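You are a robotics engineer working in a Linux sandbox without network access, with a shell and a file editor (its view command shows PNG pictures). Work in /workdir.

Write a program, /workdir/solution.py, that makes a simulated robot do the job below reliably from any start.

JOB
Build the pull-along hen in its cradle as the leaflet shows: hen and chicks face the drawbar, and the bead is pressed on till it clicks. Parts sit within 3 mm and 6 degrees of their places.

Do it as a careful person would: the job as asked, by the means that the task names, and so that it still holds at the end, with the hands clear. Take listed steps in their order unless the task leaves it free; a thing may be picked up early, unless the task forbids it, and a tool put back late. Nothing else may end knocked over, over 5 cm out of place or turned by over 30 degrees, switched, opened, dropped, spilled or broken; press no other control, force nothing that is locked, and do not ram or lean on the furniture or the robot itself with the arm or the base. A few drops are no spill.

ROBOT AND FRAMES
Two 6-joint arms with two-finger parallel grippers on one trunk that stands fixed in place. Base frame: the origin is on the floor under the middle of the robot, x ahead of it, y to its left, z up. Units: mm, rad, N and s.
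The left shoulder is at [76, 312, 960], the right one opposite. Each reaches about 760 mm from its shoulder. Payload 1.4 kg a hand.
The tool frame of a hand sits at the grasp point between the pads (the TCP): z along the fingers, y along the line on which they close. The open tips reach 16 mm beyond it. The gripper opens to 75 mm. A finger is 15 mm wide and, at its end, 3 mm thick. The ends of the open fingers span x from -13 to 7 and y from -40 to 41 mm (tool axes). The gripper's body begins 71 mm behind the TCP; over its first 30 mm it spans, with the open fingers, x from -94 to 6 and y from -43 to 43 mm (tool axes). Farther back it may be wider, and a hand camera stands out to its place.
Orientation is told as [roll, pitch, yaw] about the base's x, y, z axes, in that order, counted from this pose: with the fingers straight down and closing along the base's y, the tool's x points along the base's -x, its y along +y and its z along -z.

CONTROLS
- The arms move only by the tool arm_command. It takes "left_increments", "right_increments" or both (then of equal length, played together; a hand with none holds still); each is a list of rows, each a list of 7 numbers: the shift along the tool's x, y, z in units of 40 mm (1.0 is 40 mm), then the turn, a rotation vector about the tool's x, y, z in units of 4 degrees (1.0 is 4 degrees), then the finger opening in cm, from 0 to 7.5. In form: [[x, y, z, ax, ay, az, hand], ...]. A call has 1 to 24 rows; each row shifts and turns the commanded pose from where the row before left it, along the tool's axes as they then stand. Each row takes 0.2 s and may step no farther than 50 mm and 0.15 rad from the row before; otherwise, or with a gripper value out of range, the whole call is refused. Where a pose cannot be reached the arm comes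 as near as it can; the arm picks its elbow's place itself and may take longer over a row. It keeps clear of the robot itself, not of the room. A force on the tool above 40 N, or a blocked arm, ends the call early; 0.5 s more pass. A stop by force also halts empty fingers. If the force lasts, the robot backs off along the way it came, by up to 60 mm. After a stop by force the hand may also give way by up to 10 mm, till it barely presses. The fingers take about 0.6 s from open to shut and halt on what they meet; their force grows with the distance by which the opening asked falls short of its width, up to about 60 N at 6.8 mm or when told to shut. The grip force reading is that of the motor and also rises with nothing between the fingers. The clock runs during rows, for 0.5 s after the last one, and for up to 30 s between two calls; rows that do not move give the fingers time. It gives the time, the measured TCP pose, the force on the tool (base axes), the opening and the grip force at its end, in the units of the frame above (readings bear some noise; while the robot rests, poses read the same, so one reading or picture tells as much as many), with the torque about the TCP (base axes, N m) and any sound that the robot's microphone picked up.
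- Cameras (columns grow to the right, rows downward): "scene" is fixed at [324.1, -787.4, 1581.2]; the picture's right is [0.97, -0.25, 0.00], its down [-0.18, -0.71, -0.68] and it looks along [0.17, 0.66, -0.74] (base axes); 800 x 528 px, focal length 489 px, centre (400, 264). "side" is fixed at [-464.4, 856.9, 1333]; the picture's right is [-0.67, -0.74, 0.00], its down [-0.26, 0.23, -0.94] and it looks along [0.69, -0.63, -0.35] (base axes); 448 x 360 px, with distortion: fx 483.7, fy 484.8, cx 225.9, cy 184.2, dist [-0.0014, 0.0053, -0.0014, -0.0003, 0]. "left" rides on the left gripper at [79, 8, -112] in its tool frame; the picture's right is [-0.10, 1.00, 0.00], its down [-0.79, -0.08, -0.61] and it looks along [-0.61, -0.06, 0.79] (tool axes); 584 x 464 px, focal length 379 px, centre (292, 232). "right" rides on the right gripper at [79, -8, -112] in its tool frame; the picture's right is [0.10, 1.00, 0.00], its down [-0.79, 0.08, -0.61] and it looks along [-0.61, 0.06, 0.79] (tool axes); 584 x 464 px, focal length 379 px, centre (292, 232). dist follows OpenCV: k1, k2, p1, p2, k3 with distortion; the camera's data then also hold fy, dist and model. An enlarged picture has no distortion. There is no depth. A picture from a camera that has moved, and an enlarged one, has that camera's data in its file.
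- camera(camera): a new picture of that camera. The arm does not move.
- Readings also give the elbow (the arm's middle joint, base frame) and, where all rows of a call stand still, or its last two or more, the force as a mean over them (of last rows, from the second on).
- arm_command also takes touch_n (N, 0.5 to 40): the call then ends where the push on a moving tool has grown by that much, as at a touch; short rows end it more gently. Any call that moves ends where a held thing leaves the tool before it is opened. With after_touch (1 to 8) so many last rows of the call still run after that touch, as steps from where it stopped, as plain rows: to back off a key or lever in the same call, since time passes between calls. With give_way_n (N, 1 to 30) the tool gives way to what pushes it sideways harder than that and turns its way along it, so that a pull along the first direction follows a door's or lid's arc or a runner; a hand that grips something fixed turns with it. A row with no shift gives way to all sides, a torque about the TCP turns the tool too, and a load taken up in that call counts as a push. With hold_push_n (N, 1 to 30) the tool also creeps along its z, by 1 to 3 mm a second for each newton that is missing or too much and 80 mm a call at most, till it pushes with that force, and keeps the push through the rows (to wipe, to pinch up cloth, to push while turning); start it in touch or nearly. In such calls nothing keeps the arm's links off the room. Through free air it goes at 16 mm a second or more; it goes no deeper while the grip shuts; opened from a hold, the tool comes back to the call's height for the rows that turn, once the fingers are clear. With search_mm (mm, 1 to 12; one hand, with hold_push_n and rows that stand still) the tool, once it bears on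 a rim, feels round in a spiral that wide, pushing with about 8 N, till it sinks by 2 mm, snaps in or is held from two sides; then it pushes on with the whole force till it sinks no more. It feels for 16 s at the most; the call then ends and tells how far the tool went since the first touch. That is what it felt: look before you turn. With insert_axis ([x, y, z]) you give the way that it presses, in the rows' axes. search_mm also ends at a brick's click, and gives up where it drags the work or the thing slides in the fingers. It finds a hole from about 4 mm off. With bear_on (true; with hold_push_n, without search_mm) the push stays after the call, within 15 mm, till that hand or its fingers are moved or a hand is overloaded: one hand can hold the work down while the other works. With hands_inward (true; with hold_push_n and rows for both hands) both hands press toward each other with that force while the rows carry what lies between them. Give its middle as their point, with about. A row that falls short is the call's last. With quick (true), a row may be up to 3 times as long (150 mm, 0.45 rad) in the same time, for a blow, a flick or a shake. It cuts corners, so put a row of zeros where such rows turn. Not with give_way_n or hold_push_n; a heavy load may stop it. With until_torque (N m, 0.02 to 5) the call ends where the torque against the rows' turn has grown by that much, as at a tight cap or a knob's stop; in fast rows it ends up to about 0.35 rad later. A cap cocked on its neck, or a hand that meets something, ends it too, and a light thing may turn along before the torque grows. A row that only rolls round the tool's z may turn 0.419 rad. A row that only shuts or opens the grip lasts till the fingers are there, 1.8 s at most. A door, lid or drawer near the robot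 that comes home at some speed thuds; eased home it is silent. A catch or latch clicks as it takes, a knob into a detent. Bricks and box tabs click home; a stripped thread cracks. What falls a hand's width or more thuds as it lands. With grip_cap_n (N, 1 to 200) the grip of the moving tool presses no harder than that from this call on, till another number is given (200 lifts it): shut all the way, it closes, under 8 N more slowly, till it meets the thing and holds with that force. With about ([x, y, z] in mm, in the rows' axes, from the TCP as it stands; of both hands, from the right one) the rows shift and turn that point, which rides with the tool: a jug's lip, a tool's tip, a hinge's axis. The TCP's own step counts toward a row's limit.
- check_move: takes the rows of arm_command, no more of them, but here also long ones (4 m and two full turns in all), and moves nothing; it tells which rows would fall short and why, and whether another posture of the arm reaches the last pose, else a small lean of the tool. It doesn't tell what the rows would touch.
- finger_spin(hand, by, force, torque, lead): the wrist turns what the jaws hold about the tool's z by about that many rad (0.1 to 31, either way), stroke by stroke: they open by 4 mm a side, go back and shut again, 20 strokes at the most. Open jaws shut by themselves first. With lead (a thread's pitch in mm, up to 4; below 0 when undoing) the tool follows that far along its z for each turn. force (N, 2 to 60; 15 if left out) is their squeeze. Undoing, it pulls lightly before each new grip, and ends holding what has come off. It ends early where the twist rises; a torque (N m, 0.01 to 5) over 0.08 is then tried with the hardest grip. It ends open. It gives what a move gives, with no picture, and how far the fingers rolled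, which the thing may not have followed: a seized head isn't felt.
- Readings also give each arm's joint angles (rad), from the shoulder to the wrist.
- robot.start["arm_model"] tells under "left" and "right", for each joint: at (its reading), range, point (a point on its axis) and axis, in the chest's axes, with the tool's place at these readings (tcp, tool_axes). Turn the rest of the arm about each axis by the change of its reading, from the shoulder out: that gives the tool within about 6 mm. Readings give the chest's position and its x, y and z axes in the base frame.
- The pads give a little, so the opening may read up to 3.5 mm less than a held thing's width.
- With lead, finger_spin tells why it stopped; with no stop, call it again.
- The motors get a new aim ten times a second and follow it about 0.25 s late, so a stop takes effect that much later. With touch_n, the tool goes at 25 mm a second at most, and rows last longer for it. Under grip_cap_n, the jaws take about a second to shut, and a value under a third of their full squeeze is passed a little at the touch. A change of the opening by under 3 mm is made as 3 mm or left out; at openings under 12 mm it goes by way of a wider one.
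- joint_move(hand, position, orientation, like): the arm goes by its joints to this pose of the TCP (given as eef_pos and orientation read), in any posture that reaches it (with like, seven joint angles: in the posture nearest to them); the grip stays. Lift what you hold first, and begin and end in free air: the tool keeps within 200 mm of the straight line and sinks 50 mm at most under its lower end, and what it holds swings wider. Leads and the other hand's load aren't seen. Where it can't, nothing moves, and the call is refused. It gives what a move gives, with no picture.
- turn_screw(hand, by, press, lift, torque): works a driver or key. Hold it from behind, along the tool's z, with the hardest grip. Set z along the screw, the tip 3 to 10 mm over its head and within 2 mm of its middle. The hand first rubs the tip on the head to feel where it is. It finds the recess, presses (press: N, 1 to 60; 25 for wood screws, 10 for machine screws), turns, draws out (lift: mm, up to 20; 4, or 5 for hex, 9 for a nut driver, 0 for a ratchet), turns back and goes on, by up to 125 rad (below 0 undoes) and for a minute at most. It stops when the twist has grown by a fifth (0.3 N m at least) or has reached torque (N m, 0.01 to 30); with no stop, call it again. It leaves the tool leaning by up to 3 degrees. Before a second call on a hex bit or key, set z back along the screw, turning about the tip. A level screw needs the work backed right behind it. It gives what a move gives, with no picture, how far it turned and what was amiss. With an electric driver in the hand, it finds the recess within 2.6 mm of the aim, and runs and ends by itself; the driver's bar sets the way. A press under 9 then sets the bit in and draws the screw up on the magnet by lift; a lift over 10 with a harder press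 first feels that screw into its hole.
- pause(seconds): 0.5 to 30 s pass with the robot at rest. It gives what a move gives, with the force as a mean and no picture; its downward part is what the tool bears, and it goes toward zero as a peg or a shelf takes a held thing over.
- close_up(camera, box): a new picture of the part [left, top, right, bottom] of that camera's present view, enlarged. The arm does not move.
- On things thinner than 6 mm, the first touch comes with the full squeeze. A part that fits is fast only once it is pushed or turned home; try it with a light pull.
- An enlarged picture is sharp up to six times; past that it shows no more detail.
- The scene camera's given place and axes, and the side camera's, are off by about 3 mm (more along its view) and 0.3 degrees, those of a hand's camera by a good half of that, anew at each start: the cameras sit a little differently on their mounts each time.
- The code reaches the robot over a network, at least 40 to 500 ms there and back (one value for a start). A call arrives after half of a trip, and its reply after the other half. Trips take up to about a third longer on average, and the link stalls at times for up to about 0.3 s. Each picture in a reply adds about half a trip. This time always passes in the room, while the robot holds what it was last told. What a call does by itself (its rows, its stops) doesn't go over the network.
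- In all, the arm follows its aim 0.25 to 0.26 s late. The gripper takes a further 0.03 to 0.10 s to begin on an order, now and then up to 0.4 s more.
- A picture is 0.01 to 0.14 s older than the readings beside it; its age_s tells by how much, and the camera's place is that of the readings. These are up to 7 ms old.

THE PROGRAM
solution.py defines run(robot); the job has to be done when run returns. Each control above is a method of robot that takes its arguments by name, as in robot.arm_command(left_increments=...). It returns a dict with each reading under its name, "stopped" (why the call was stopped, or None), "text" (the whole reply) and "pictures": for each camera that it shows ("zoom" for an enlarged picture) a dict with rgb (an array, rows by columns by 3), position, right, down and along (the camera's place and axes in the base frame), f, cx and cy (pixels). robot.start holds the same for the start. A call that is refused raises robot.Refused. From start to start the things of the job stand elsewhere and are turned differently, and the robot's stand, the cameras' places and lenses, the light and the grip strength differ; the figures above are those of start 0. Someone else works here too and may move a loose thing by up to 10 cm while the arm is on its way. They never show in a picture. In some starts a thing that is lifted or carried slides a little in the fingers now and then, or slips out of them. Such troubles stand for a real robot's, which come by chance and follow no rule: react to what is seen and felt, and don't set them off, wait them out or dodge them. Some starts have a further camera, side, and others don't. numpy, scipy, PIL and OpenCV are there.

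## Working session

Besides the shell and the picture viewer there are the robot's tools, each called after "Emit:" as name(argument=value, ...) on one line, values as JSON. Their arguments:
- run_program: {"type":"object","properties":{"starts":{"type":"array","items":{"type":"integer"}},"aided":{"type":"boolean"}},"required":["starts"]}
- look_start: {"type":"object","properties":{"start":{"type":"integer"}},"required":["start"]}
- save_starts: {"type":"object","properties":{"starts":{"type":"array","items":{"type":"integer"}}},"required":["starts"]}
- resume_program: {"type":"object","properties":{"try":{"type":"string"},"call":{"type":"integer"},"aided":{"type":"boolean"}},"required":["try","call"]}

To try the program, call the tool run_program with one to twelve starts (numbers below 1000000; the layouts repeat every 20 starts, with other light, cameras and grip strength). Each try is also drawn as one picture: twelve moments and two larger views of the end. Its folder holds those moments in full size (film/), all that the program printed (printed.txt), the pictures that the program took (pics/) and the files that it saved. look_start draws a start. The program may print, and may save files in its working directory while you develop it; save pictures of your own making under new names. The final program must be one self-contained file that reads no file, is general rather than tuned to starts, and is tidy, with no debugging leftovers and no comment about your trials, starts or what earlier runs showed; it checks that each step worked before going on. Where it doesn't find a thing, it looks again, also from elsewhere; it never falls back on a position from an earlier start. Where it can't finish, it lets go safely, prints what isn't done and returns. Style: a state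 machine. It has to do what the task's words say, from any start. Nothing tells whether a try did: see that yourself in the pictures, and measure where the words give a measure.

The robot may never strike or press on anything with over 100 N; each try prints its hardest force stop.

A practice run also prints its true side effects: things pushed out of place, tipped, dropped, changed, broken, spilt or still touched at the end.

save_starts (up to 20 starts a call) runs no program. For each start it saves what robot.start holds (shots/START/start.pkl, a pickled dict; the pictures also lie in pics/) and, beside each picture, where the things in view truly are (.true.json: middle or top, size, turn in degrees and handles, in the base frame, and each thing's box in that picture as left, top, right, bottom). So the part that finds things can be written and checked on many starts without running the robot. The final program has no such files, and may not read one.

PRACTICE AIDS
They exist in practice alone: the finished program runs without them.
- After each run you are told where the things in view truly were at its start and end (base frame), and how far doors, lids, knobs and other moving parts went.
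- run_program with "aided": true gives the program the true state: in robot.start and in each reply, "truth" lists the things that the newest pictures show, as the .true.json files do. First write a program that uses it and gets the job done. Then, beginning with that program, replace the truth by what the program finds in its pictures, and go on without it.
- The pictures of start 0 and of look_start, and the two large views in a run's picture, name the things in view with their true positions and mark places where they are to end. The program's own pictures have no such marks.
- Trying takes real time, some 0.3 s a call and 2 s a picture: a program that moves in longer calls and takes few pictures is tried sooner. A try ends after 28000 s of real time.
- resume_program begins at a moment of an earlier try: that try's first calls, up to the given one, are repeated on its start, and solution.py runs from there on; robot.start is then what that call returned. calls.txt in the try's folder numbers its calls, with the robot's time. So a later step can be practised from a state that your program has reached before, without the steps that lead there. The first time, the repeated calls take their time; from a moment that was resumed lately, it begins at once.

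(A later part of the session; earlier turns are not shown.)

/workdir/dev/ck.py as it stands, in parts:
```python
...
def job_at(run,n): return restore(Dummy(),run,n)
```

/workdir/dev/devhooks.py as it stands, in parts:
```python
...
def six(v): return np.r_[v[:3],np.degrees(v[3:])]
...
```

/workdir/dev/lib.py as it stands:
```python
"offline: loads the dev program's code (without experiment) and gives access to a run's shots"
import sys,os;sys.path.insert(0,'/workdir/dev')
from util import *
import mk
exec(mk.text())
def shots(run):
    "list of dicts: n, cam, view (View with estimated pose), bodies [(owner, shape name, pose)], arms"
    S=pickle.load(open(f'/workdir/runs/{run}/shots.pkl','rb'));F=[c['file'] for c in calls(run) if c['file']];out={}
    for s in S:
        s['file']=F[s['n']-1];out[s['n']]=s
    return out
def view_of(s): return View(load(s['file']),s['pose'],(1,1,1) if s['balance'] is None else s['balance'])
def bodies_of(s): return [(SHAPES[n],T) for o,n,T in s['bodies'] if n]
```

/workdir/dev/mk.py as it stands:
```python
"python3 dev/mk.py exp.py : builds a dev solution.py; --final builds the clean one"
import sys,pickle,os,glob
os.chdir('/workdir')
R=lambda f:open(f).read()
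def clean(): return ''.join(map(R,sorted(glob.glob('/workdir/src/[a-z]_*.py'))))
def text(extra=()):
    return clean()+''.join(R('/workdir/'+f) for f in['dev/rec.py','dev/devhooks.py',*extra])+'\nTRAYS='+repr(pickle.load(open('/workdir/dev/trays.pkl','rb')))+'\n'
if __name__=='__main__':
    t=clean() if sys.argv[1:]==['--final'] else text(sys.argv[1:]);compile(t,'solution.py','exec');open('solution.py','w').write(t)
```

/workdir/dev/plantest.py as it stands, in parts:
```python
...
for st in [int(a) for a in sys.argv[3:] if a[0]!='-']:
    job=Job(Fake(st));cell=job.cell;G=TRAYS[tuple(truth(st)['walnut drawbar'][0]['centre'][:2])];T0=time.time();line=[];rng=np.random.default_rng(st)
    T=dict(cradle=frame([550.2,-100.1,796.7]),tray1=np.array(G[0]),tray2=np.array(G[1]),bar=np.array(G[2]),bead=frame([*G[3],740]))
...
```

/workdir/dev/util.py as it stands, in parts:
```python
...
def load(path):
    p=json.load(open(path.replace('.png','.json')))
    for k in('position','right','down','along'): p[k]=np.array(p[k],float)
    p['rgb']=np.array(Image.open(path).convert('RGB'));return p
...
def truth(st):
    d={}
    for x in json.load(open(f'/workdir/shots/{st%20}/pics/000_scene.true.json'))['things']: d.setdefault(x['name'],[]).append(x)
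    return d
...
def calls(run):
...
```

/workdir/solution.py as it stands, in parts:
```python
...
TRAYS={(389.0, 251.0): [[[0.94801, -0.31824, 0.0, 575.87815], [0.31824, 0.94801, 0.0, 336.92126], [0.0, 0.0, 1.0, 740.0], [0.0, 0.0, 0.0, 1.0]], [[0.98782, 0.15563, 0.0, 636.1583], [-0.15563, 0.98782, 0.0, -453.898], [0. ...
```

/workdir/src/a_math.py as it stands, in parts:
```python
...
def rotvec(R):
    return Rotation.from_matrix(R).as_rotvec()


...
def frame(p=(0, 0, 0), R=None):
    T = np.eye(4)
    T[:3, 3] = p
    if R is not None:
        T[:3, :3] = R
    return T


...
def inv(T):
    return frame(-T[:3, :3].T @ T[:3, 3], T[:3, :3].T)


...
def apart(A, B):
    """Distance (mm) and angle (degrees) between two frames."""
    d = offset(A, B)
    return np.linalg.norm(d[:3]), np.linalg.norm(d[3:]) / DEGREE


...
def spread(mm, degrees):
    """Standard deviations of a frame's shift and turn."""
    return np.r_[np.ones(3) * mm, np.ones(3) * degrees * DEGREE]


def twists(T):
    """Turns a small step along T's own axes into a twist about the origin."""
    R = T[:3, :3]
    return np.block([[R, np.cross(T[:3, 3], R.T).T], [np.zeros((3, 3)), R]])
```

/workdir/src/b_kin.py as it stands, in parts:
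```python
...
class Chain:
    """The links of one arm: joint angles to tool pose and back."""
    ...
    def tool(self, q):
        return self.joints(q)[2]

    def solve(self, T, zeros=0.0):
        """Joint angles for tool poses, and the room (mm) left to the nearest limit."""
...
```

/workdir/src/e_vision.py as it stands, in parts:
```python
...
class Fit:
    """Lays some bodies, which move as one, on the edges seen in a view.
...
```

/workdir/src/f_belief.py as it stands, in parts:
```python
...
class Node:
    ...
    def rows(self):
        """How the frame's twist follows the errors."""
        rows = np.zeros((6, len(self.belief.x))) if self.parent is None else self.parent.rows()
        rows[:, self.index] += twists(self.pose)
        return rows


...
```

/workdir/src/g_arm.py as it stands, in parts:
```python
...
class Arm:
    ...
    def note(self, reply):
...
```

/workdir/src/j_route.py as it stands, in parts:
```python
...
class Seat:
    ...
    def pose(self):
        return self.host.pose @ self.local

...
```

View /tmp/a.png

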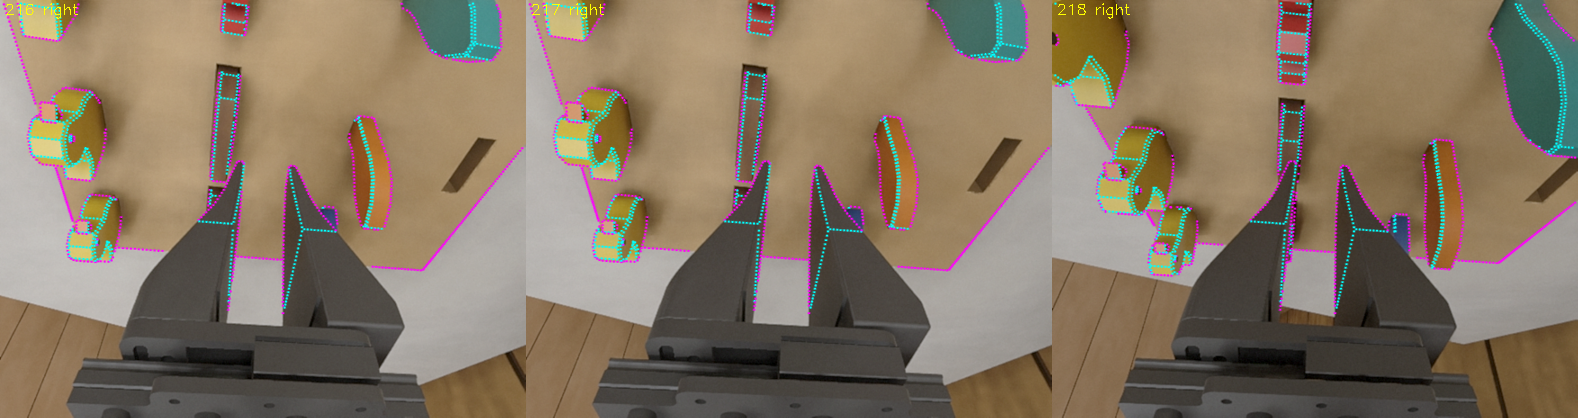

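```bash
cd /workdir; cat dev/rec.py | head -30; python3 - <<'E'
import pickle
L=pickle.load(open('runs/042_start39/calls.pkl','rb'))
for n in list(range(672,696)):
    c=L[n];r=c[2];t=r.get('truth')
    t=t['things'] if isinstance(t,dict) else t
    print(n,c[0],r.get('right_eef_pos'),r.get('right_joint angles'),[(x['name'][:9],x.get('centre')) for x in t or [] if 'wing' in x['name'] or 'comb' in x['name']])
E
```

```text
class Recorder:
    """dev only: logs all calls"""
    def __init__(self, robot):
        self.robot = robot; self.start = robot.start; self.Refused = robot.Refused; self.log = []; self.npic = 0; self.tag = ''
        self.log.append(('start', {}, self.strip(robot.start), '', 0))
    def strip(self, r):
        o = {k: v for k, v in r.items() if k != 'pictures'}
        o['pictures'] = {c: {k: v for k, v in p.items() if k != 'rgb'} for c, p in r.get('pictures', {}).items()}
        return o
    def __getattr__(self, name):
        def call(**kw):
            import time; t0 = time.time(); r = getattr(self.robot, name)(**kw); r['wall'] = time.time() - t0; r['clock'] = time.time()
            if r.get('pictures'): self.npic += 1
            self.log.append((name, kw, self.strip(r), self.tag, self.npic))
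            return r
        return call
    def save(self):
        import pickle
        pickle.dump(self.log, open('calls.pkl', 'wb'))
672 close_up None None [('walnut wi', [538.0, -454.0, 764.0]), ('walnut wi', [571.0, -522.0, 764.0]), ('red comb', [510.0, -394.0, 768.0])]
673 close_up None None [('walnut wi', [538.0, -454.0, 764.0]), ('walnut wi', [571.0, -522.0, 764.0]), ('red comb', [510.0, -394.0, 768.0])]
674 arm_command [496.9, -19.1, 883.6] [0.663, 0.538, 0.0, 1.705, 0.147, 1.991, 0.536] [('walnut wi', [538.0, -454.0, 764.0]), ('walnut wi', [571.0, -522.0, 764.0]), ('red comb', [510.0, -394.0, 768.0])]
675 arm_command [566.5, -444.5, 830.6] [-0.328, 1.133, 0.0, 0.672, 1.143, 1.595, 0.754] [('walnut wi', [538.0, -454.0, 764.0]), ('walnut wi', [571.0, -522.0, 764.0]), ('red comb', [510.0, -394.0, 768.0])]
676 camera None None [('walnut wi', [538.0, -454.0, 764.0]), ('walnut wi', [571.0, -522.0, 764.0]), ('red comb', [510.0, -394.0, 768.0])]
677 camera None None [('walnut wi', [538.0, -454.0, 764.0]), ('walnut wi', [571.0, -522.0, 764.0]), ('red comb', [510.0, -394.0, 768.0])]
678 arm_command [544.5, -435.9, 819.3] [-0.265, 0.845, 0.0, 1.267, 0.73, 1.794, 0.859] [('walnut wi', [538.0, -454.0, 764.0]), ('walnut wi', [571.0, -522.0, 764.0]), ('red comb', [510.0, -394.0, 768.0])]
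679 arm_command [545.8, -441.2, 811.6] [-0.272, 0.871, 0.0, 1.251, 0.721, 1.798, 0.859] [('walnut wi', [538.0, -454.0, 764.0]), ('walnut wi', [571.0, -522.0, 764.0]), ('red comb', [510.0, -394.0, 768.0])]
680 camera None None [('walnut wi', [538.0, -454.0, 764.0]), ('walnut wi', [571.0, -522.0, 764.0]), ('red comb', [510.0, -394.0, 768.0])]
681 arm_command [539.9, -448.6, 805.3] [-0.295, 0.855, 0.0, 1.307, 0.668, 1.784, 0.843] [('walnut wi', [538.0, -454.0, 765.0]), ('walnut wi', [571.0, -522.0, 764.0]), ('red comb', [510.0, -394.0, 768.0])]
682 arm_command [539.2, -449.4, 801.4] [-0.3, 0.871, 0.0, 1.295, 0.675, 1.773, 0.838] [('walnut wi', [538.0, -454.0, 765.0]), ('walnut wi', [571.0, -522.0, 764.0]), ('red comb', [510.0, -394.0, 768.0])]
683 arm_command [539.9, -449.0, 803.4] [-0.3, 0.864, 0.0, 1.299, 0.675, 1.77, 0.838] [('walnut wi', [538.0, -454.0, 765.0]), ('walnut wi', [571.0, -522.0, 764.0]), ('red comb', [510.0, -394.0, 768.0])]
684 arm_command [536.9, -440.3, 827.3] [-0.281, 0.819, 0.0, 1.281, 0.75, 1.784, 0.859] [('walnut wi', [539.0, -454.0, 764.0]), ('walnut wi', [571.0, -522.0, 764.0]), ('red comb', [510.0, -394.0, 768.0])]
685 arm_command [542.0, -450.5, 821.2] [-0.307, 0.895, 0.0, 1.161, 0.826, 1.752, 0.836] [('walnut wi', [539.0, -454.0, 764.0]), ('walnut wi', [571.0, -522.0, 764.0]), ('red comb', [510.0, -394.0, 768.0])]
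686 camera None None [('walnut wi', [539.0, -454.0, 764.0]), ('walnut wi', [571.0, -522.0, 764.0]), ('red comb', [510.0, -394.0, 768.0])]
687 arm_command [546.9, -476.7, 813.2] [-0.398, 1.208, 0.0, 0.593, 1.216, 1.597, 0.759] [('walnut wi', [539.0, -454.0, 764.0]), ('walnut wi', [571.0, -522.0, 764.0]), ('red comb', [510.0, -394.0, 768.0])]
688 arm_command [548.1, -478.1, 805.5] [-0.4, 1.223, 0.0, 0.592, 1.201, 1.597, 0.759] [('walnut wi', [539.0, -454.0, 764.0]), ('walnut wi', [571.0, -522.0, 764.0]), ('red comb', [510.0, -394.0, 768.0])]
689 camera None None [('walnut wi', [539.0, -454.0, 764.0]), ('walnut wi', [571.0, -522.0, 764.0]), ('red comb', [510.0, -394.0, 768.0])]
690 arm_command [557.8, -468.1, 796.6] [-0.377, 1.286, 0.0, 0.504, 1.223, 1.593, 0.768] [('walnut wi', [539.0, -454.0, 764.0]), ('walnut wi', [571.0, -522.0, 764.0]), ('red comb', [510.0, -394.0, 768.0])]
691 arm_command [560.4, -472.8, 786.3] [-0.382, 1.311, 0.0, 0.494, 1.199, 1.593, 0.766] [('walnut wi', [539.0, -454.0, 764.0]), ('walnut wi', [571.0, -522.0, 764.0]), ('red comb', [510.0, -394.0, 768.0])]
692 arm_command [562.1, -473.3, 789.9] [-0.382, 1.3, 0.0, 0.501, 1.192, 1.592, 0.768] [('walnut wi', [538.0, -454.0, 765.0]), ('walnut wi', [571.0, -522.0, 764.0]), ('red comb', [510.0, -394.0, 768.0])]
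693 arm_command [561.9, -473.6, 789.8] [-0.384, 1.3, 0.0, 0.503, 1.192, 1.59, 0.768] [('walnut wi', [538.0, -454.0, 765.0]), ('walnut wi', [571.0, -522.0, 764.0]), ('red comb', [510.0, -394.0, 768.0])]
694 arm_command [562.9, -472.3, 817.8] [-0.38, 1.342, 0.0, 0.305, 1.342, 1.59, 0.766] [('walnut wi', [536.0, -454.0, 792.0]), ('walnut wi', [571.0, -522.0, 764.0]), ('red comb', [510.0, -394.0, 768.0])]
695 camera None None [('walnut wi', [536.0, -454.0, 792.0]), ('walnut wi', [571.0, -522.0, 764.0]), ('red comb', [510.0, -394.0, 768.0])]
```

```bash
cd /workdir; cat src/b_kin.py; grep CHECKP runs/042_start39/log.txt | tail -12 | tr '\n' ' '; cat dev/ck.py; cd dev; cat > t36.py <<'E'
from ck import *
import pickle
np.set_printoptions(precision=2,suppress=True,linewidth=200)
job=job_at('042_start39',673);cell=job.cell;a=cell.arms['right'];L=pickle.load(open('/workdir/runs/042_start39/calls.pkl','rb'))
x=cell.belief.x[a.index];sd=np.sqrt(np.diag(cell.belief.P)[a.index])
print(np.degrees(x[:24]).reshape(4,6));print(np.degrees(sd[:24]).reshape(4,6));print(six(x[24:30]),six(x[30:36]),six(x[36:42]))
R=[]
for n in (675,679,685,688,692):
    a.note(L[n][2]);print(n,a.q,L[n][2]['right_joint angles'],'corr',a.pose[:3,3]-a.read[:3,3],np.degrees(rotvec(a.pose[:3,:3]@a.read[:3,:3].T)),'fk',apart(a.chain.tool(a.q),a.read))
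    T=frame([538,-454,780]);R.append(twists(inv(T))@a.rows())
D=R[0]-R[1];print(six(np.sqrt(np.diag(D@cell.belief.P@D.T))))
E
python3 t36.py
```

```text
# ---------------------------------------------------------------- kinematics

HAND_DOWN = np.diag([-1.0, 1.0, -1.0])
UPPER_ARM, FOREARM, WRIST_LINK = 264.0, 252.24, 74.0
SHOULDER_OUT, ELBOW_STEP, ELBOW_ZERO, LEAST_BEND = 20.0, 60.0, 0.2402, 0.2
TCP_FROM_WRIST = np.array([44.0, 0.0, 166.3])
JOINT_RANGE = np.array([[-2.583, 3.019], [-1.535, 2.059], [0.035, 3.054],
                        [-1.535, 1.535], [0.2, 2.94], [-2.059, 2.059]])


def tool_axes(direction, closing):
    """Tool axes with the fingers along a direction, closing as near as may be along another."""
    z = unit(direction)
    y = unit(closing - z * (np.asarray(closing) @ z))
    return np.column_stack([np.cross(y, z), y, z])


class Chain:
    """The links of one arm: joint angles to tool pose and back."""

    def __init__(self, side, foot):
        self.sign = 1.0 if side == "left" else -1.0
        self.foot = np.asarray(foot, float)

    def joints(self, q):
        """A point on each joint's axis, the axes, and the tool's frame."""
        c, s = np.cos(q[0]), -self.sign * np.sin(q[0])
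        out, across = np.array([c, s, 0.0]), np.array([-s, c, 0.0])
        pitch = q[1] + q[2] + q[3]
        upper, fore, link, fifth = (out * np.sin(a) + Z * np.cos(a) for a in
                                    (q[1], q[1] + q[2] - ELBOW_ZERO, pitch, pitch + np.pi / 2))
        shoulder = self.foot + SHOULDER_OUT * out
        elbow = shoulder + UPPER_ARM * upper
        bend = elbow + FOREARM * fore
        wrist = bend + WRIST_LINK * link
        z = link * np.sin(q[4]) - self.sign * across * np.cos(q[4])
        y = link * np.cos(q[4]) * self.sign + across * np.sin(q[4])
        c, s = np.cos(q[5]), -self.sign * np.sin(q[5])
        R = np.column_stack([fifth * c + y * s, y * c - fifth * s, z])
        return (np.array([self.foot, shoulder, elbow, bend, wrist, wrist]),
                np.array([-self.sign * Z, across, across, across, -self.sign * fifth, -self.sign * z]),
                frame(wrist + R @ TCP_FROM_WRIST, R))

    def limbs(self, q):
        """The ends of the upper arm, the elbow's step, the forearm, the wrist and the wrist's motor."""
        (_, shoulder, elbow, bend, wrist, _), axes, _ = self.joints(q)
        step = elbow + ELBOW_STEP * rot(axes[1] * (ELBOW_ZERO - np.pi / 2)) @ unit(bend - elbow)
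        return [(shoulder, elbow), (elbow, step), (step, bend), (bend, wrist), (wrist, wrist + 48 * self.sign * axes[4])]

    def tool(self, q):
        return self.joints(q)[2]

    def solve(self, T, zeros=0.0):
        """Joint angles for tool poses, and the room (mm) left to the nearest limit."""
        x, y, z = T[..., :3, 0], T[..., :3, 1], T[..., :3, 2]
        wrist = T[..., :3, 3] - T[..., :3, :3] @ TCP_FROM_WRIST - self.foot
        heading = np.arctan2(wrist[..., 1], wrist[..., 0])
        c, s = np.cos(heading), np.sin(heading)
        x_out, y_out, z_out, reach = (v[..., 0] * c + v[..., 1] * s for v in (x, y, z, wrist))
        pitch = np.arctan2(z_out, z[..., 2]) % (2 * np.pi)
        r = reach - SHOULDER_OUT - WRIST_LINK * np.sin(pitch)
        h = wrist[..., 2] - WRIST_LINK * np.cos(pitch)
        span = np.hypot(r, h)
        elbow = np.arccos(np.clip((span ** 2 - UPPER_ARM ** 2 - FOREARM ** 2)
                                  / (2 * UPPER_ARM * FOREARM), -1, np.cos(LEAST_BEND)))
        upper = np.arctan2(r, h) - np.arctan2(FOREARM * np.sin(elbow),
                                              UPPER_ARM + FOREARM * np.cos(elbow))
        roll = np.arctan2(y[..., 2] * np.sin(pitch) - y_out * np.cos(pitch),
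                          x_out * np.cos(pitch) - x[..., 2] * np.sin(pitch))
        lean = np.arccos(np.clip(self.sign * (z[..., 0] * s - z[..., 1] * c), -1, 1))
        q = np.stack([-self.sign * heading, upper, elbow + ELBOW_ZERO,
                      pitch - upper - elbow - ELBOW_ZERO, lean, -self.sign * roll], -1) - zeros
        slack = np.minimum(q - JOINT_RANGE[:, 0], JOINT_RANGE[:, 1] - q)
        return q, np.minimum(UPPER_ARM + FOREARM - span, 110 * slack.min(-1))
CHECKPOINT 815 blue feather CHECKPOINT 820 blue feather CHECKPOINT 836 blue feather CHECKPOINT 910 orange feather CHECKPOINT 991 teal feather CHECKPOINT 1062 comb CHECKPOINT 1096 first chick CHECKPOINT 1135 second chick CHECKPOINT 1169 third chick CHECKPOINT 1202 end CHECKPOINT 1236 rear right linchpin CHECKPOINT 1242 end "load(run,n) -> job from a checkpoint, offline"
from lib import *
np.set_printoptions(precision=2,suppress=True,linewidth=200)
class Dummy:
    start={};log=[]
    class Refused(Exception): pass
def job_at(run,n): return restore(Dummy(),run,n)
[[-0.04  0.04  0.02  0.01  0.03  0.01]
 [ 0.07 -0.07 -1.05  5.36  1.16 -1.59]
 [ 0.2   0.07 -0.62  0.03  0.42 -0.  ]
 [ 0.82  0.57  0.33  0.63 -0.08 -0.05]]
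[[0.03 0.02 0.03 0.04 0.06 0.05]
 [0.32 0.33 0.4  0.28 0.26 0.12]
 [0.08 0.23 0.17 0.16 0.21 0.05]
 [0.15 0.24 0.12 0.2  0.13 0.07]]
[11.19 -2.7  -5.04  0.19  1.2   0.01] [ 0.48  0.94  1.24 -0.09 -0.07  0.06] [ 0.1   0.94 -1.98  0.01  0.05  0.04]
675 [-0.33  1.13  0.67  1.14  1.6   0.75] [-0.328, 1.133, 0.0, 0.672, 1.143, 1.595, 0.754] corr [-7.47  3.28 -5.27] [0.62 4.95 1.55] fk (np.float64(1.1368683772161603e-13), np.float64(7.988292615938315e-15))
679 [-0.27  0.87  1.25  0.72  1.8   0.86] [-0.272, 0.871, 0.0, 1.251, 0.721, 1.798, 0.859] corr [-7.41  0.64 -6.  ] [0.41 5.23 1.16] fk (np.float64(3.595093471822542e-13), np.float64(3.3436724350237515e-14))
685 [-0.31  0.89  1.16  0.82  1.75  0.84] [-0.307, 0.895, 0.0, 1.161, 0.826, 1.752, 0.836] corr [-6.85  3.08 -5.51] [0.58 5.15 1.45] fk (np.float64(3.06111178766429e-13), np.float64(5.386576533199073e-15))
688 [-0.4   1.23  0.58  1.21  1.6   0.76] [-0.4, 1.223, 0.0, 0.592, 1.201, 1.597, 0.759] corr [-7.07  4.58 -4.06] [1.12 4.85 1.6 ] fk (np.float64(2.3437142008433856e-13), np.float64(2.1438297697836282e-14))
692 [-0.38  1.3   0.51  1.19  1.59  0.77] [-0.382, 1.3, 0.0, 0.501, 1.192, 1.592, 0.768] corr [-8.11  2.47 -4.59] [1.02 4.89 1.33] fk (np.float64(1.9691137908567693e-13), np.float64(1.2553432147308327e-14))
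[0.3  0.19 0.27 0.04 0.07 0.02]
```

```bash
cd /workdir/dev; cat lib.py | head -40; cat > t37.py <<'E'
from lib import *
np.set_printoptions(precision=2,suppress=True,linewidth=200)
S=shots('042_start39');G=np.array(TRAYS[tuple(truth(39)['walnut drawbar'][0]['centre'][:2])][1])
for n,sh in S.items():
    if sh['cam']!='right' or not(n<12 or 195<n<300): continue
    v=view_of(sh);B=bodies_of(sh);names=[b[1] for b in sh['bodies']]
    if 'tray2' not in names: continue
    t=names.index('tray2');T=B[t][1]
    mv=[t]+[i for i,nm in enumerate(names) if nm in('chick','comb','teal','orange','blue') and abs((inv(T)@B[i][1])[2,3]-21.9)<2 and B[i][1][1,3]<-300]
    f=Fit(v,B,mv,T,np.diag(spread(3,1.5)**2))
    if f.expected<200 or f.support<.8: continue
    cam=G@inv(f.pose)@v.pose;a=sh['arms']['right'];tool=cam@inv(inv(a['pose'])@v.pose);rd=a['read']
    q=Chain('right',[60,-300,960]).solve(rd)[0]
    print(n,f.expected,round(f.support,2),'q',q,'true-read',tool[:3,3]-rd[:3,3],np.degrees(rotvec(tool[:3,:3]@rd[:3,:3].T)),'model',a['pose'][:3,3]-rd[:3,3],np.degrees(rotvec(a['pose'][:3,:3]@rd[:3,:3].T)),'tray',T[:2,3]-G[:2,3])
E
python3 t37.py
```

```text
"offline: loads the dev program's code (without experiment) and gives access to a run's shots"
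import sys,os;sys.path.insert(0,'/workdir/dev')
from util import *
import mk
exec(mk.text())
def shots(run):
    "list of dicts: n, cam, view (View with estimated pose), bodies [(owner, shape name, pose)], arms"
    S=pickle.load(open(f'/workdir/runs/{run}/shots.pkl','rb'));F=[c['file'] for c in calls(run) if c['file']];out={}
    for s in S:
        s['file']=F[s['n']-1];out[s['n']]=s
    return out
def view_of(s): return View(load(s['file']),s['pose'],(1,1,1) if s['balance'] is None else s['balance'])
def bodies_of(s): return [(SHAPES[n],T) for o,n,T in s['bodies'] if n]
9 249 0.98 q [-0.45  0.51  1.49  0.99  1.51 -0.45] true-read [-0.17  9.15 -2.33] [1.06 4.29 1.57] model [-12.4   -1.75  -3.75] [0.91 4.12 1.42] tray [-12.18 -11.81]
10 317 0.93 q [-0.65  0.89  0.92  1.24  1.21 -1.49] true-read [ 2.51 15.01 -5.85] [1.67 4.06 1.62] model [-11.45   3.58  -6.24] [1.67 3.94 1.39] tray [-13.06 -12.4 ]
203 445 0.97 q [-0.35  0.78  1.32  0.42  1.11 -0.58] true-read [  1.02   7.68 -12.37] [-0.26  4.43  0.53] model [ -4.01  -0.76 -13.03] [-0.03  4.53  0.32] tray [-5.14 -7.91]
204 342 0.95 q [-0.31  0.89  1.25  0.3   1.04 -0.57] true-read [  1.35   5.75 -13.82] [-0.51  4.27  0.37] model [ -3.5   -2.38 -14.54] [-0.33  4.48 -0.  ] tray [-4.99 -7.75]
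205 328 0.95 q [-0.29  0.93  1.16  0.35  1.05 -0.55] true-read [  0.4    6.33 -15.94] [-0.6   4.45  0.45] model [ -3.43  -0.64 -14.34] [-0.36  4.47  0.23] tray [-5.   -7.75]
216 395 0.97 q [-0.33  1.13  0.67  1.14  1.6   0.75] true-read [-12.16   4.57  -4.96] [0.49 5.1  1.02] model [-7.62  3.14 -5.44] [0.57 5.02 1.55] tray [ 4.45 -0.2 ]
217 395 0.98 q [-0.33  1.13  0.67  1.14  1.6   0.75] true-read [-12.14   4.58  -4.97] [0.5  5.1  1.02] model [-7.62  3.14 -5.44] [0.57 5.02 1.55] tray [ 4.45 -0.2 ]
218 419 0.95 q [-0.27  0.87  1.25  0.72  1.8   0.86] true-read [-2.43 10.32 -5.34] [0.31 5.25 1.34] model [-6.77  2.58 -5.89] [0.35 5.24 1.41] tray [-4.09 -7.88]
219 401 0.95 q [-0.31  0.89  1.16  0.82  1.75  0.84] true-read [-2.6  10.51 -4.83] [0.53 5.17 1.38] model [-6.87  2.95 -5.42] [0.53 5.16 1.44] tray [-4.25 -7.64]
220 330 0.95 q [-0.4   1.23  0.58  1.21  1.6   0.76] true-read [-14.28   5.27  -3.72] [0.79 5.01 1.12] model [-7.51  4.61 -4.19] [1.05 4.99 1.6 ] tray [6.   0.52]
221 353 0.97 q [-0.38  1.28  0.44  1.27  1.59  0.77] true-read [-20.15   4.55  -5.01] [0.62 5.1  1.08] model [-8.15  3.1  -5.07] [0.95 5.01 1.42] tray [6.   0.52]
237 346 0.96 q [-0.16  0.74  1.59  0.06  2.17  0.61] true-read [ -0.81   7.06 -11.69] [-0.41  5.82  0.7 ] model [ -1.52   2.53 -11.48] [-0.09  5.34  0.96] tray [ 6.03 -0.92]
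238 381 0.93 q [-0.23  0.75  1.71 -0.04  2.18  0.71] true-read [ -0.08  10.02 -11.75] [-0.03  5.88  0.67] model [ -1.72   3.52 -12.55] [0.37 5.62 1.03] tray [ 6.1  -1.59]
239 260 0.81 q [-0.26  0.77  1.66 -0.03  2.17  0.67] true-read [ -2.39   8.23 -13.66] [0.26 6.   0.48] model [ -2.71   1.21 -13.03] [0.48 5.63 0.65] tray [ 6.1  -1.59]
259 258 0.93 q [-0.15  1.09  0.8   0.69  2.03  0.71] true-read [-13.06   3.18 -10.67] [-0.66  5.87  0.15] model [ -7.64   1.24 -11.5 ] [-0.27  5.81  1.05] tray [ 5.9  -0.77]
261 258 0.94 q [-0.15  1.09  0.8   0.69  2.03  0.71] true-read [-13.04   3.17 -10.68] [-0.66  5.88  0.15] model [ -7.64   1.24 -11.5 ] [-0.27  5.81  1.05] tray [ 5.9  -0.77]
262 258 0.94 q [-0.15  1.09  0.8   0.69  2.03  0.71] true-read [-13.04   3.18 -10.69] [-0.66  5.88  0.16] model [ -7.64   1.24 -11.5 ] [-0.27  5.81  1.05] tray [ 5.9  -0.77]
263 312 0.98 q [-0.21  1.13  0.79  0.66  2.06  0.81] true-read [-11.1    4.44 -13.4 ] [-0.02  5.97  0.63] model [ -7.69   3.97 -13.  ] [0.29 5.98 1.19] tray [ 5.7  -1.09]
265 312 0.97 q [-0.21  1.13  0.79  0.66  2.06  0.81] true-read [-11.09   4.43 -13.4 ] [-0.02  5.97  0.64] model [ -7.69   3.97 -13.  ] [0.29 5.98 1.19] tray [ 5.7  -1.09]
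266 241 0.8 q [-0.21  1.13  0.79  0.66  2.06  0.81] true-read [-10.23   3.17 -14.23] [0.04 5.97 0.73] model [ -7.69   3.97 -13.  ] [0.29 5.98 1.19] tray [ 5.7  -1.09]
270 232 0.81 q [-0.21  1.13  0.79  0.66  2.06  0.81] true-read [-10.26   3.16 -14.23] [0.03 5.98 0.7 ] model [ -7.69   3.97 -13.  ] [0.29 5.98 1.19] tray [ 5.7  -1.09]
271 236 0.88 q [-0.21  1.13  0.79  0.66  2.06  0.81] true-read [-10.29   3.09 -14.23] [0.02 6.02 0.62] model [ -7.69   3.97 -13.  ] [0.29 5.98 1.19] tray [ 5.7  -1.09]
272 236 0.91 q [-0.21  1.13  0.79  0.66  2.06  0.81] true-read [-10.28   3.11 -14.24] [0.02 6.01 0.65] model [ -7.69   3.97 -13.  ] [0.29 5.98 1.19] tray [ 5.7  -1.09]
273 247 0.91 q [-0.21  1.13  0.79  0.66  2.06  0.81] true-read [-10.27   3.1  -14.23] [0.02 6.01 0.64] model [ -7.69   3.97 -13.  ] [0.29 5.98 1.19] tray [ 5.7  -1.09]
275 312 0.97 q [-0.21  1.13  0.79  0.66  2.06  0.81] true-read [-11.11   4.44 -13.38] [-0.02  5.97  0.63] model [ -7.69   3.97 -13.  ] [0.29 5.98 1.19] tray [ 5.7  -1.09]
276 325 0.97 q [-0.23  1.1   0.84  0.68  2.02  0.89] true-read [-10.66   6.31 -12.59] [0.04 5.92 0.61] model [ -7.37   4.85 -12.43] [0.45 5.83 1.3 ] tray [ 5.67 -1.42]
277 273 0.99 q [-0.23  1.29  0.44  0.89  2.03  0.81] true-read [-18.39   1.82 -14.33] [0.03 5.99 0.93] model [ -9.08   1.4  -12.67] [0.45 5.92 0.9 ] tray [ 5.67 -1.42]
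```

```bash
cd /workdir/dev; cat > t38.py <<'E'
from lib import *
np.set_printoptions(precision=1,suppress=True,linewidth=200)
for run in sys.argv[1:]:
  st=int(run.split('start')[1]);S=shots(run);G=np.array(TRAYS[tuple(truth(st)['walnut drawbar'][0]['centre'][:2])][1]);rows=[];last=None
  for n,sh in S.items():
    if sh['cam']!='right': continue
    names=[b[1] for b in sh['bodies']];a=sh['arms']['right'];rd=a['read']
    if 'tray2' not in names or rd[1,3]>-300 or rd.tobytes()==last: continue
    last=rd.tobytes();v=view_of(sh);B=bodies_of(sh)
    t=names.index('tray2');T=B[t][1]
    mv=[t]+[i for i,nm in enumerate(names) if nm in('chick','comb','teal','orange','blue') and abs((inv(T)@B[i][1])[2,3]-21.9)<2 and B[i][1][1,3]<-300]
    f=Fit(v,B,mv,T,np.diag(spread(3,1.5)**2))
    if f.expected<200 or f.support<.85: continue
    cam=G@inv(f.pose)@v.pose;tool=cam@inv(inv(a['pose'])@v.pose)
    q=Chain('right',[60,-300,960]).solve(rd)[0]
    rows.append((q[2],n,q.round(2).tolist(),tool[:3,3]-rd[:3,3],np.degrees(rotvec(tool[:3,:3]@rd[:3,:3].T)),'model',a['pose'][:3,3]-rd[:3,3],'tray',T[:2,3]-G[:2,3]))
  print(run)
  for r in sorted(rows,key=lambda r:r[0])[::max(1,len(rows)//9)]: print('  ',*r[1:])
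E
python3 t38.py 042_start24 042_start29 042_start12 036_start11 042_start26
```

```text
042_start24
   10 [-0.65, 0.91, 0.9, 1.29, 1.26, -1.49] [ 3.3  5.1 -0.8] [ 1.8 -0.6  1.7] model [ 3.   5.3 -1.5] tray [ 0.4 -0.5]
   258 [-0.3, 1.03, 0.92, 0.82, 1.92, 0.75] [-1.   2.1 -5.3] [2.  1.7 2.1] model [-0.7  1.6 -3. ] tray [ 1.1 -1.7]
   197 [-0.35, 1.01, 0.92, 1.16, 1.58, 0.65] [-0.7  1.7  1.1] [1.9 0.4 1.5] model [-0.2  1.9  1.4] tray [ 0.7 -1.3]
   199 [-0.45, 1.06, 0.93, 1.17, 1.58, 0.67] [-0.3  2.3 -0.1] [2.1 0.3 1.4] model [-0.5  1.4  1.6] tray [ 0.7 -1.3]
   256 [-0.23, 0.9, 1.04, 0.87, 1.87, 0.68] [-1.9  3.4 -3.3] [1.5 1.7 2. ] model [-0.9  1.8 -2.7] tray [ 1.1 -1.7]
   282 [-0.22, 0.88, 1.14, 0.88, 1.84, 0.87] [-1.4  4.8 -1. ] [1.7 1.4 1.9] model [-0.3  3.2 -1.2] tray [ 1.1 -1.4]
   186 [-0.31, 0.76, 1.49, 0.28, 1.07, -0.6] [-0.4  2.6 -3. ] [0.2 0.4 2.1] model [ 0.3 -0.1 -1. ] tray [ 0.6 -1.4]
   236 [-0.23, 0.58, 1.9, -0.02, 2.09, 0.53] [-0.5  4.5 -4.1] [1.  2.2 2.3] model [-0.   3.1 -3.9] tray [ 0.4 -1. ]
   237 [-0.26, 0.62, 1.96, -0.12, 2.18, 0.66] [ 0.   4.8 -4.4] [1.2 2.3 2. ] model [ 0.1  3.4 -4.3] tray [ 0.4 -1. ]
   348 [-0.41, 0.43, 2.21, -0.03, 1.04, -0.73] [ 0.2  2.1 -1.2] [0.4 0.1 1.7] model [ 2.1  1.3 -0.4] tray [ 1.4 -1.3]
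042_start29
   10 [-0.64, 0.99, 0.79, 1.39, 1.2, -1.57] [-5.3 -5.3  0.8] [-2.3  0.  -3.8] model [-5.  -5.8  0.6] tray [-0.   0.5]
   276 [-0.71, 1.13, 0.98, 0.8, 0.59, -0.33] [-5.3 -3.1 -2.3] [ 0.1  1.7 -2.5] model [-4.2 -2.  -1.4] tray [1.  1.7]
   288 [-0.47, 0.96, 1.03, 0.99, 1.07, -0.4] [-2.9 -3.5  0.8] [-1.2 -0.2 -4.2] model [-1.7 -1.8  0.7] tray [1.1 1.9]
   274 [-0.67, 0.98, 1.08, 0.78, 0.73, -0.27] [-4.6 -3.5  0.4] [-0.1  1.  -3.1] model [-2.9 -1.8  0.1] tray [1.  1.6]
   228 [-0.49, 0.87, 1.31, 1.04, 1.49, 1.03] [ 1.5 -6.6 -2.2] [-3.2 -1.5 -4.3] model [ 1.7 -5.3 -1.5] tray [0.8 1.9]
   226 [-0.4, 0.8, 1.35, 1.03, 1.54, 0.97] [ 2.2 -5.1 -0.6] [-2.9 -2.1 -4.3] model [ 2.7 -3.5 -0.4] tray [0.8 1.8]
   248 [-0.1, 0.77, 1.59, 0.79, 1.94, -1.72] [-3.8 -0.2  6.2] [-2.1 -4.9 -3.9] model [-3.4  1.3  6. ] tray [0.9 2. ]
   250 [-0.17, 0.79, 1.68, 0.65, 2.13, -1.82] [-4.7  0.8  6.7] [-2.3 -5.5 -3.6] model [-4.   1.7  6.7] tray [1.  1.9]
   207 [-0.34, 0.68, 1.7, 0.04, 1.33, -0.31] [-3.1 -0.9  7.9] [ 1.2 -2.3 -4.1] model [-3.1  0.4  7.8] tray [0.8 1.6]
   326 [-0.24, 0.42, 2.42, -0.49, 1.39, -0.23] [-3.2 -0.8  8.9] [ 1.4 -2.5 -4.7] model [-2.5  0.8  9.5] tray [1.  1.9]
042_start12
   288 [-0.47, 1.33, 0.5, 1.41, 0.57, -1.68] [-2.8 -4.1 -0.9] [ 0.4 -0.6 -1.1] model [-4.3 -4.2 -0.2] tray [-2.3  0.8]
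   287 [-0.44, 1.13, 0.69, 1.41, 0.74, -1.71] [-1.  -3.4  0.9] [ 0.4 -0.7 -0.6] model [-3.1 -2.2  0.5] tray [-2.3  0.8]
   292 [-0.57, 1.29, 0.72, 1.28, 0.96, 1.39] [-0.8 -3.8 -1.9] [ 0.2 -0.9 -0.9] model [-3.5 -3.5 -0.8] tray [-2.2  0.8]
   228 [-0.05, 1.07, 1.02, 1.22, 1.92, -1.18] [ 0.3  1.2 -3.2] [ 0.7 -1.8 -1.1] model [-2.3  1.2 -1.7] tray [-2.5  1. ]
   285 [0.07, 0.84, 1.04, 1.17, 2.02, -1.85] [-2.  -1.3 -0.4] [ 1.1 -1.5 -1.1] model [-4.1 -1.  -0.6] tray [-2.3  0.9]
   229 [-0.06, 1.04, 1.06, 1.21, 1.92, -1.2] [ 0.2  0.1 -2.8] [ 0.7 -1.9 -1.2] model [-3.1  0.  -1.7] tray [-2.5  1. ]
   246 [-0.76, 1.05, 1.12, 0.72, 0.76, -0.07] [-1.9 -4.3  0.4] [ 0.7 -0.9 -0.8] model [-5.2 -3.8  0.7] tray [-2.5  0.9]
   259 [-0.49, 0.86, 1.24, 0.69, 1.22, 0.06] [-1.  -3.6  1.4] [ 0.9 -1.2 -1. ] model [-3.5 -2.6  1.7] tray [-2.4  1. ]
   208 [-0.55, 0.81, 1.32, 0.91, 1.58, 1.34] [ 0.7 -4.6  1. ] [ 0.3 -1.4 -1.2] model [-1.8 -3.2  1.1] tray [-2.1  1.1]
   210 [-0.64, 0.85, 1.33, 0.99, 1.55, 1.35] [ 1.9 -4.6  1. ] [ 0.1 -1.1 -1.3] model [-1.8 -4.   0.4] tray [-2.1  1.1]
   9 [-0.46, 0.52, 1.47, 1.0, 1.51, -0.45] [ 1.  -2.6  1.1] [ 0.3 -1.2 -1.1] model [-3.7 -1.5  0.4] tray [-4.5  1.9]
   323 [-0.1, 0.52, 2.18, -0.36, 1.83, 0.2] [-1.5 -0.4  2.1] [ 1.  -1.1 -0.3] model [-2.6  0.1  2.8] tray [-1.8  0.7]
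   321 [-0.04, 0.41, 2.27, -0.43, 1.84, 0.32] [-1.5  1.5  3.6] [ 1.2 -1.2  0.3] model [-2.4  2.1  3.5] tray [-1.9  0.8]
036_start11
   275 [-0.21, 0.98, 0.8, 1.22, 1.25, -1.58] [-0.7  0.2 -2.5] [ 1.1  2.7 -1.1] model [-6.4 -0.2 -2.9] tray [-5.6 -1. ]
   276 [-0.26, 1.03, 0.85, 1.25, 1.21, -1.69] [-1.3 -0.4 -2.5] [ 1.4  2.5 -1.5] model [-6.8 -1.4 -1.9] tray [-5.6 -1.1]
   251 [-0.75, 1.13, 0.93, 0.82, 0.69, -0.25] [ 2.9  4.6 -1.4] [ 3.1  1.8 -0.9] model [-2.4  3.3 -0.4] tray [-5.8 -1.4]
   250 [-0.77, 1.13, 0.96, 0.82, 0.69, -0.3] [ 2.9  3.4 -0. ] [ 2.9  1.9 -1.1] model [-3.3  2.1 -0.1] tray [-5.8 -1.4]
   264 [-0.49, 0.92, 1.11, 0.82, 1.14, -0.21] [ 0.9  3.6 -2.5] [ 2.2  2.2 -1.1] model [-4.7  2.7 -1.3] tray [-5.6 -1.1]
   207 [-0.67, 0.95, 1.14, 1.04, 1.56, 1.06] [ 4.4  5.3 -0.1] [ 2.1  1.4 -1.4] model [-2.7  4.2  0. ] tray [-5.9 -1.2]
   299 [-0.5, 1.02, 1.18, 1.14, 0.99, 0.87] [5.8 1.8 1.6] [ 1.2  2.  -1.3] model [0.3 0.8 2.8] tray [-5.4 -1. ]
   300 [-0.56, 1.02, 1.26, 1.08, 1.01, 1.09] [ 5.7 -0.1  1.7] [ 1.3  2.  -1.4] model [ 0.4 -1.   2.6] tray [-5.4 -0.9]
   227 [-0.02, 0.72, 1.46, 0.98, 1.94, -1.42] [ 0.5  1.5 -2.4] [ 0.6  1.8 -1.3] model [-5.8 -0.1 -1.7] tray [-6.1 -1.2]
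   229 [-0.09, 0.8, 1.53, 0.83, 1.95, -1.49] [ 0.4  0.3 -2.7] [ 0.9  1.6 -1.3] model [-6.1 -1.  -1.7] tray [-6.1 -1.2]
   186 [-0.37, 0.7, 1.61, 0.01, 1.45, -0.16] [ 1.9  5.1 -8.1] [ 2.   2.  -0.1] model [-5.   3.3 -7.6] tray [-6.1 -1.2]
   340 [-0.35, 0.47, 1.79, 0.77, 1.49, 1.41] [ 2.4  3.1 -0.1] [ 1.6  1.9 -1.2] model [-2.3  2.1 -0.3] tray [-4.7 -0.8]
   189 [-0.38, 0.65, 1.88, -0.42, 1.43, -0.12] [ 3.2  3.7 -9.9] [2.1 2.2 0.1] model [-4.   2.  -9.3] tray [-6.2 -1.3]
042_start26
   251 [-0.62, 1.3, 0.67, 0.62, 0.71, 0.05] [ 26.7 -21.   -0.3] [2.2 0.1 8.6] model [-5.9 -4.9  1.3] tray [-22.8   3.6]
   250 [-0.65, 1.24, 0.81, 0.56, 0.71, 0.01] [ 28.2 -23.1   1.1] [ 2.2 -0.2  8.2] model [-6.1 -4.4  1.3] tray [-22.8   3.6]
   10 [-0.64, 0.94, 0.86, 1.31, 1.26, -1.52] [ 2.1  1.1 -0. ] [ 2.1 -0.7 -0.4] model [-0.1  2.8 -0.2] tray [-1.8  1.2]
   190 [-0.16, 1.12, 0.91, 1.05, 1.92, -1.78] [ 0.2  1.6 -3.8] [ 2.2  0.1 -0.3] model [-2.1  1.7 -3.6] tray [-2.3 -0.4]
   222 [-0.16, 1.17, 0.93, 0.93, 2.17, -1.79] [ 0.4  0.6 -5.5] [ 2.3  0.  -0.2] model [-2.5  0.7 -5.5] tray [-2.5 -0.4]
   221 [-0.1, 1.11, 0.96, 0.93, 2.01, -1.72] [-0.6  0.6 -4.8] [ 2.3  0.3 -0.3] model [-2.6  0.3 -4.1] tray [-2.5 -0.4]
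   189 [-0.08, 1.03, 0.99, 0.98, 1.93, -1.56] [-0.7 -0.8 -3.8] [ 2.1  0.1 -0.4] model [-2.7 -0.4 -3.3] tray [-2.5 -0.3]
   246 [-0.41, 0.91, 1.02, 1.09, 1.62, 1.06] [0.2 1.1 0.9] [ 2.1 -0.1 -0.5] model [-1.5  0.8  0.7] tray [-1.8 -0.8]
   314 [-0.44, 0.85, 1.17, 1.12, 1.38, 1.24] [ 22.1 -33.7   2.4] [ 1.8 -0.2  7.3] model [-1.7 -1.6  3. ] tray [-28.2   6.1]
   274 [-0.11, 0.74, 1.29, 0.47, 1.59, 0.0] [  6.2 -21.2  -0.7] [1.9 0.  8.4] model [-3.  -3.3 -0.1] tray [-22.3   4.1]
   248 [-0.41, 0.77, 1.37, 1.08, 1.58, 1.32] [ 17.1 -39.6   1.7] [ 2.1 -0.4  7.4] model [-1.7 -0.2  2.4] tray [-23.    4.3]
   9 [-0.46, 0.51, 1.48, 1.0, 1.51, -0.45] [1.  0.5 0.1] [ 2.2 -0.4 -0.3] model [-1.9  2.5  0.5] tray [-2.8  1.2]
   301 [-0.16, 0.63, 1.94, -0.2, 1.57, -0.04] [ 11.9 -27.1  -1.9] [1.5 0.8 8.6] model [-3.8 -3.  -0.9] tray [-22.3   3.6]
```

```bash
cd /workdir && ls && wc -l src/*.py && cat dev/b && ls runs | tail -5
```

```text
build.sh
dev
mont.py
params.pkl
pics
runs
shots
solution.py
src
start0
   105 src/a_math.py
    76 src/b_kin.py
   135 src/c_shape.py
   151 src/d_parts.py
   350 src/e_vision.py
    64 src/f_belief.py
   190 src/g_arm.py
   201 src/h_cell.py
   134 src/i_find.py
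   276 src/i_plan.py
   382 src/j_route.py
   243 src/k_travel.py
    72 src/l_search.py
   605 src/m_job.py
  2984 total
#!/bin/sh
cd /workdir && python3 dev/mk.py dev/base.py dev/$1.py
042_start12
042_start24
042_start26
042_start29
042_start39
```

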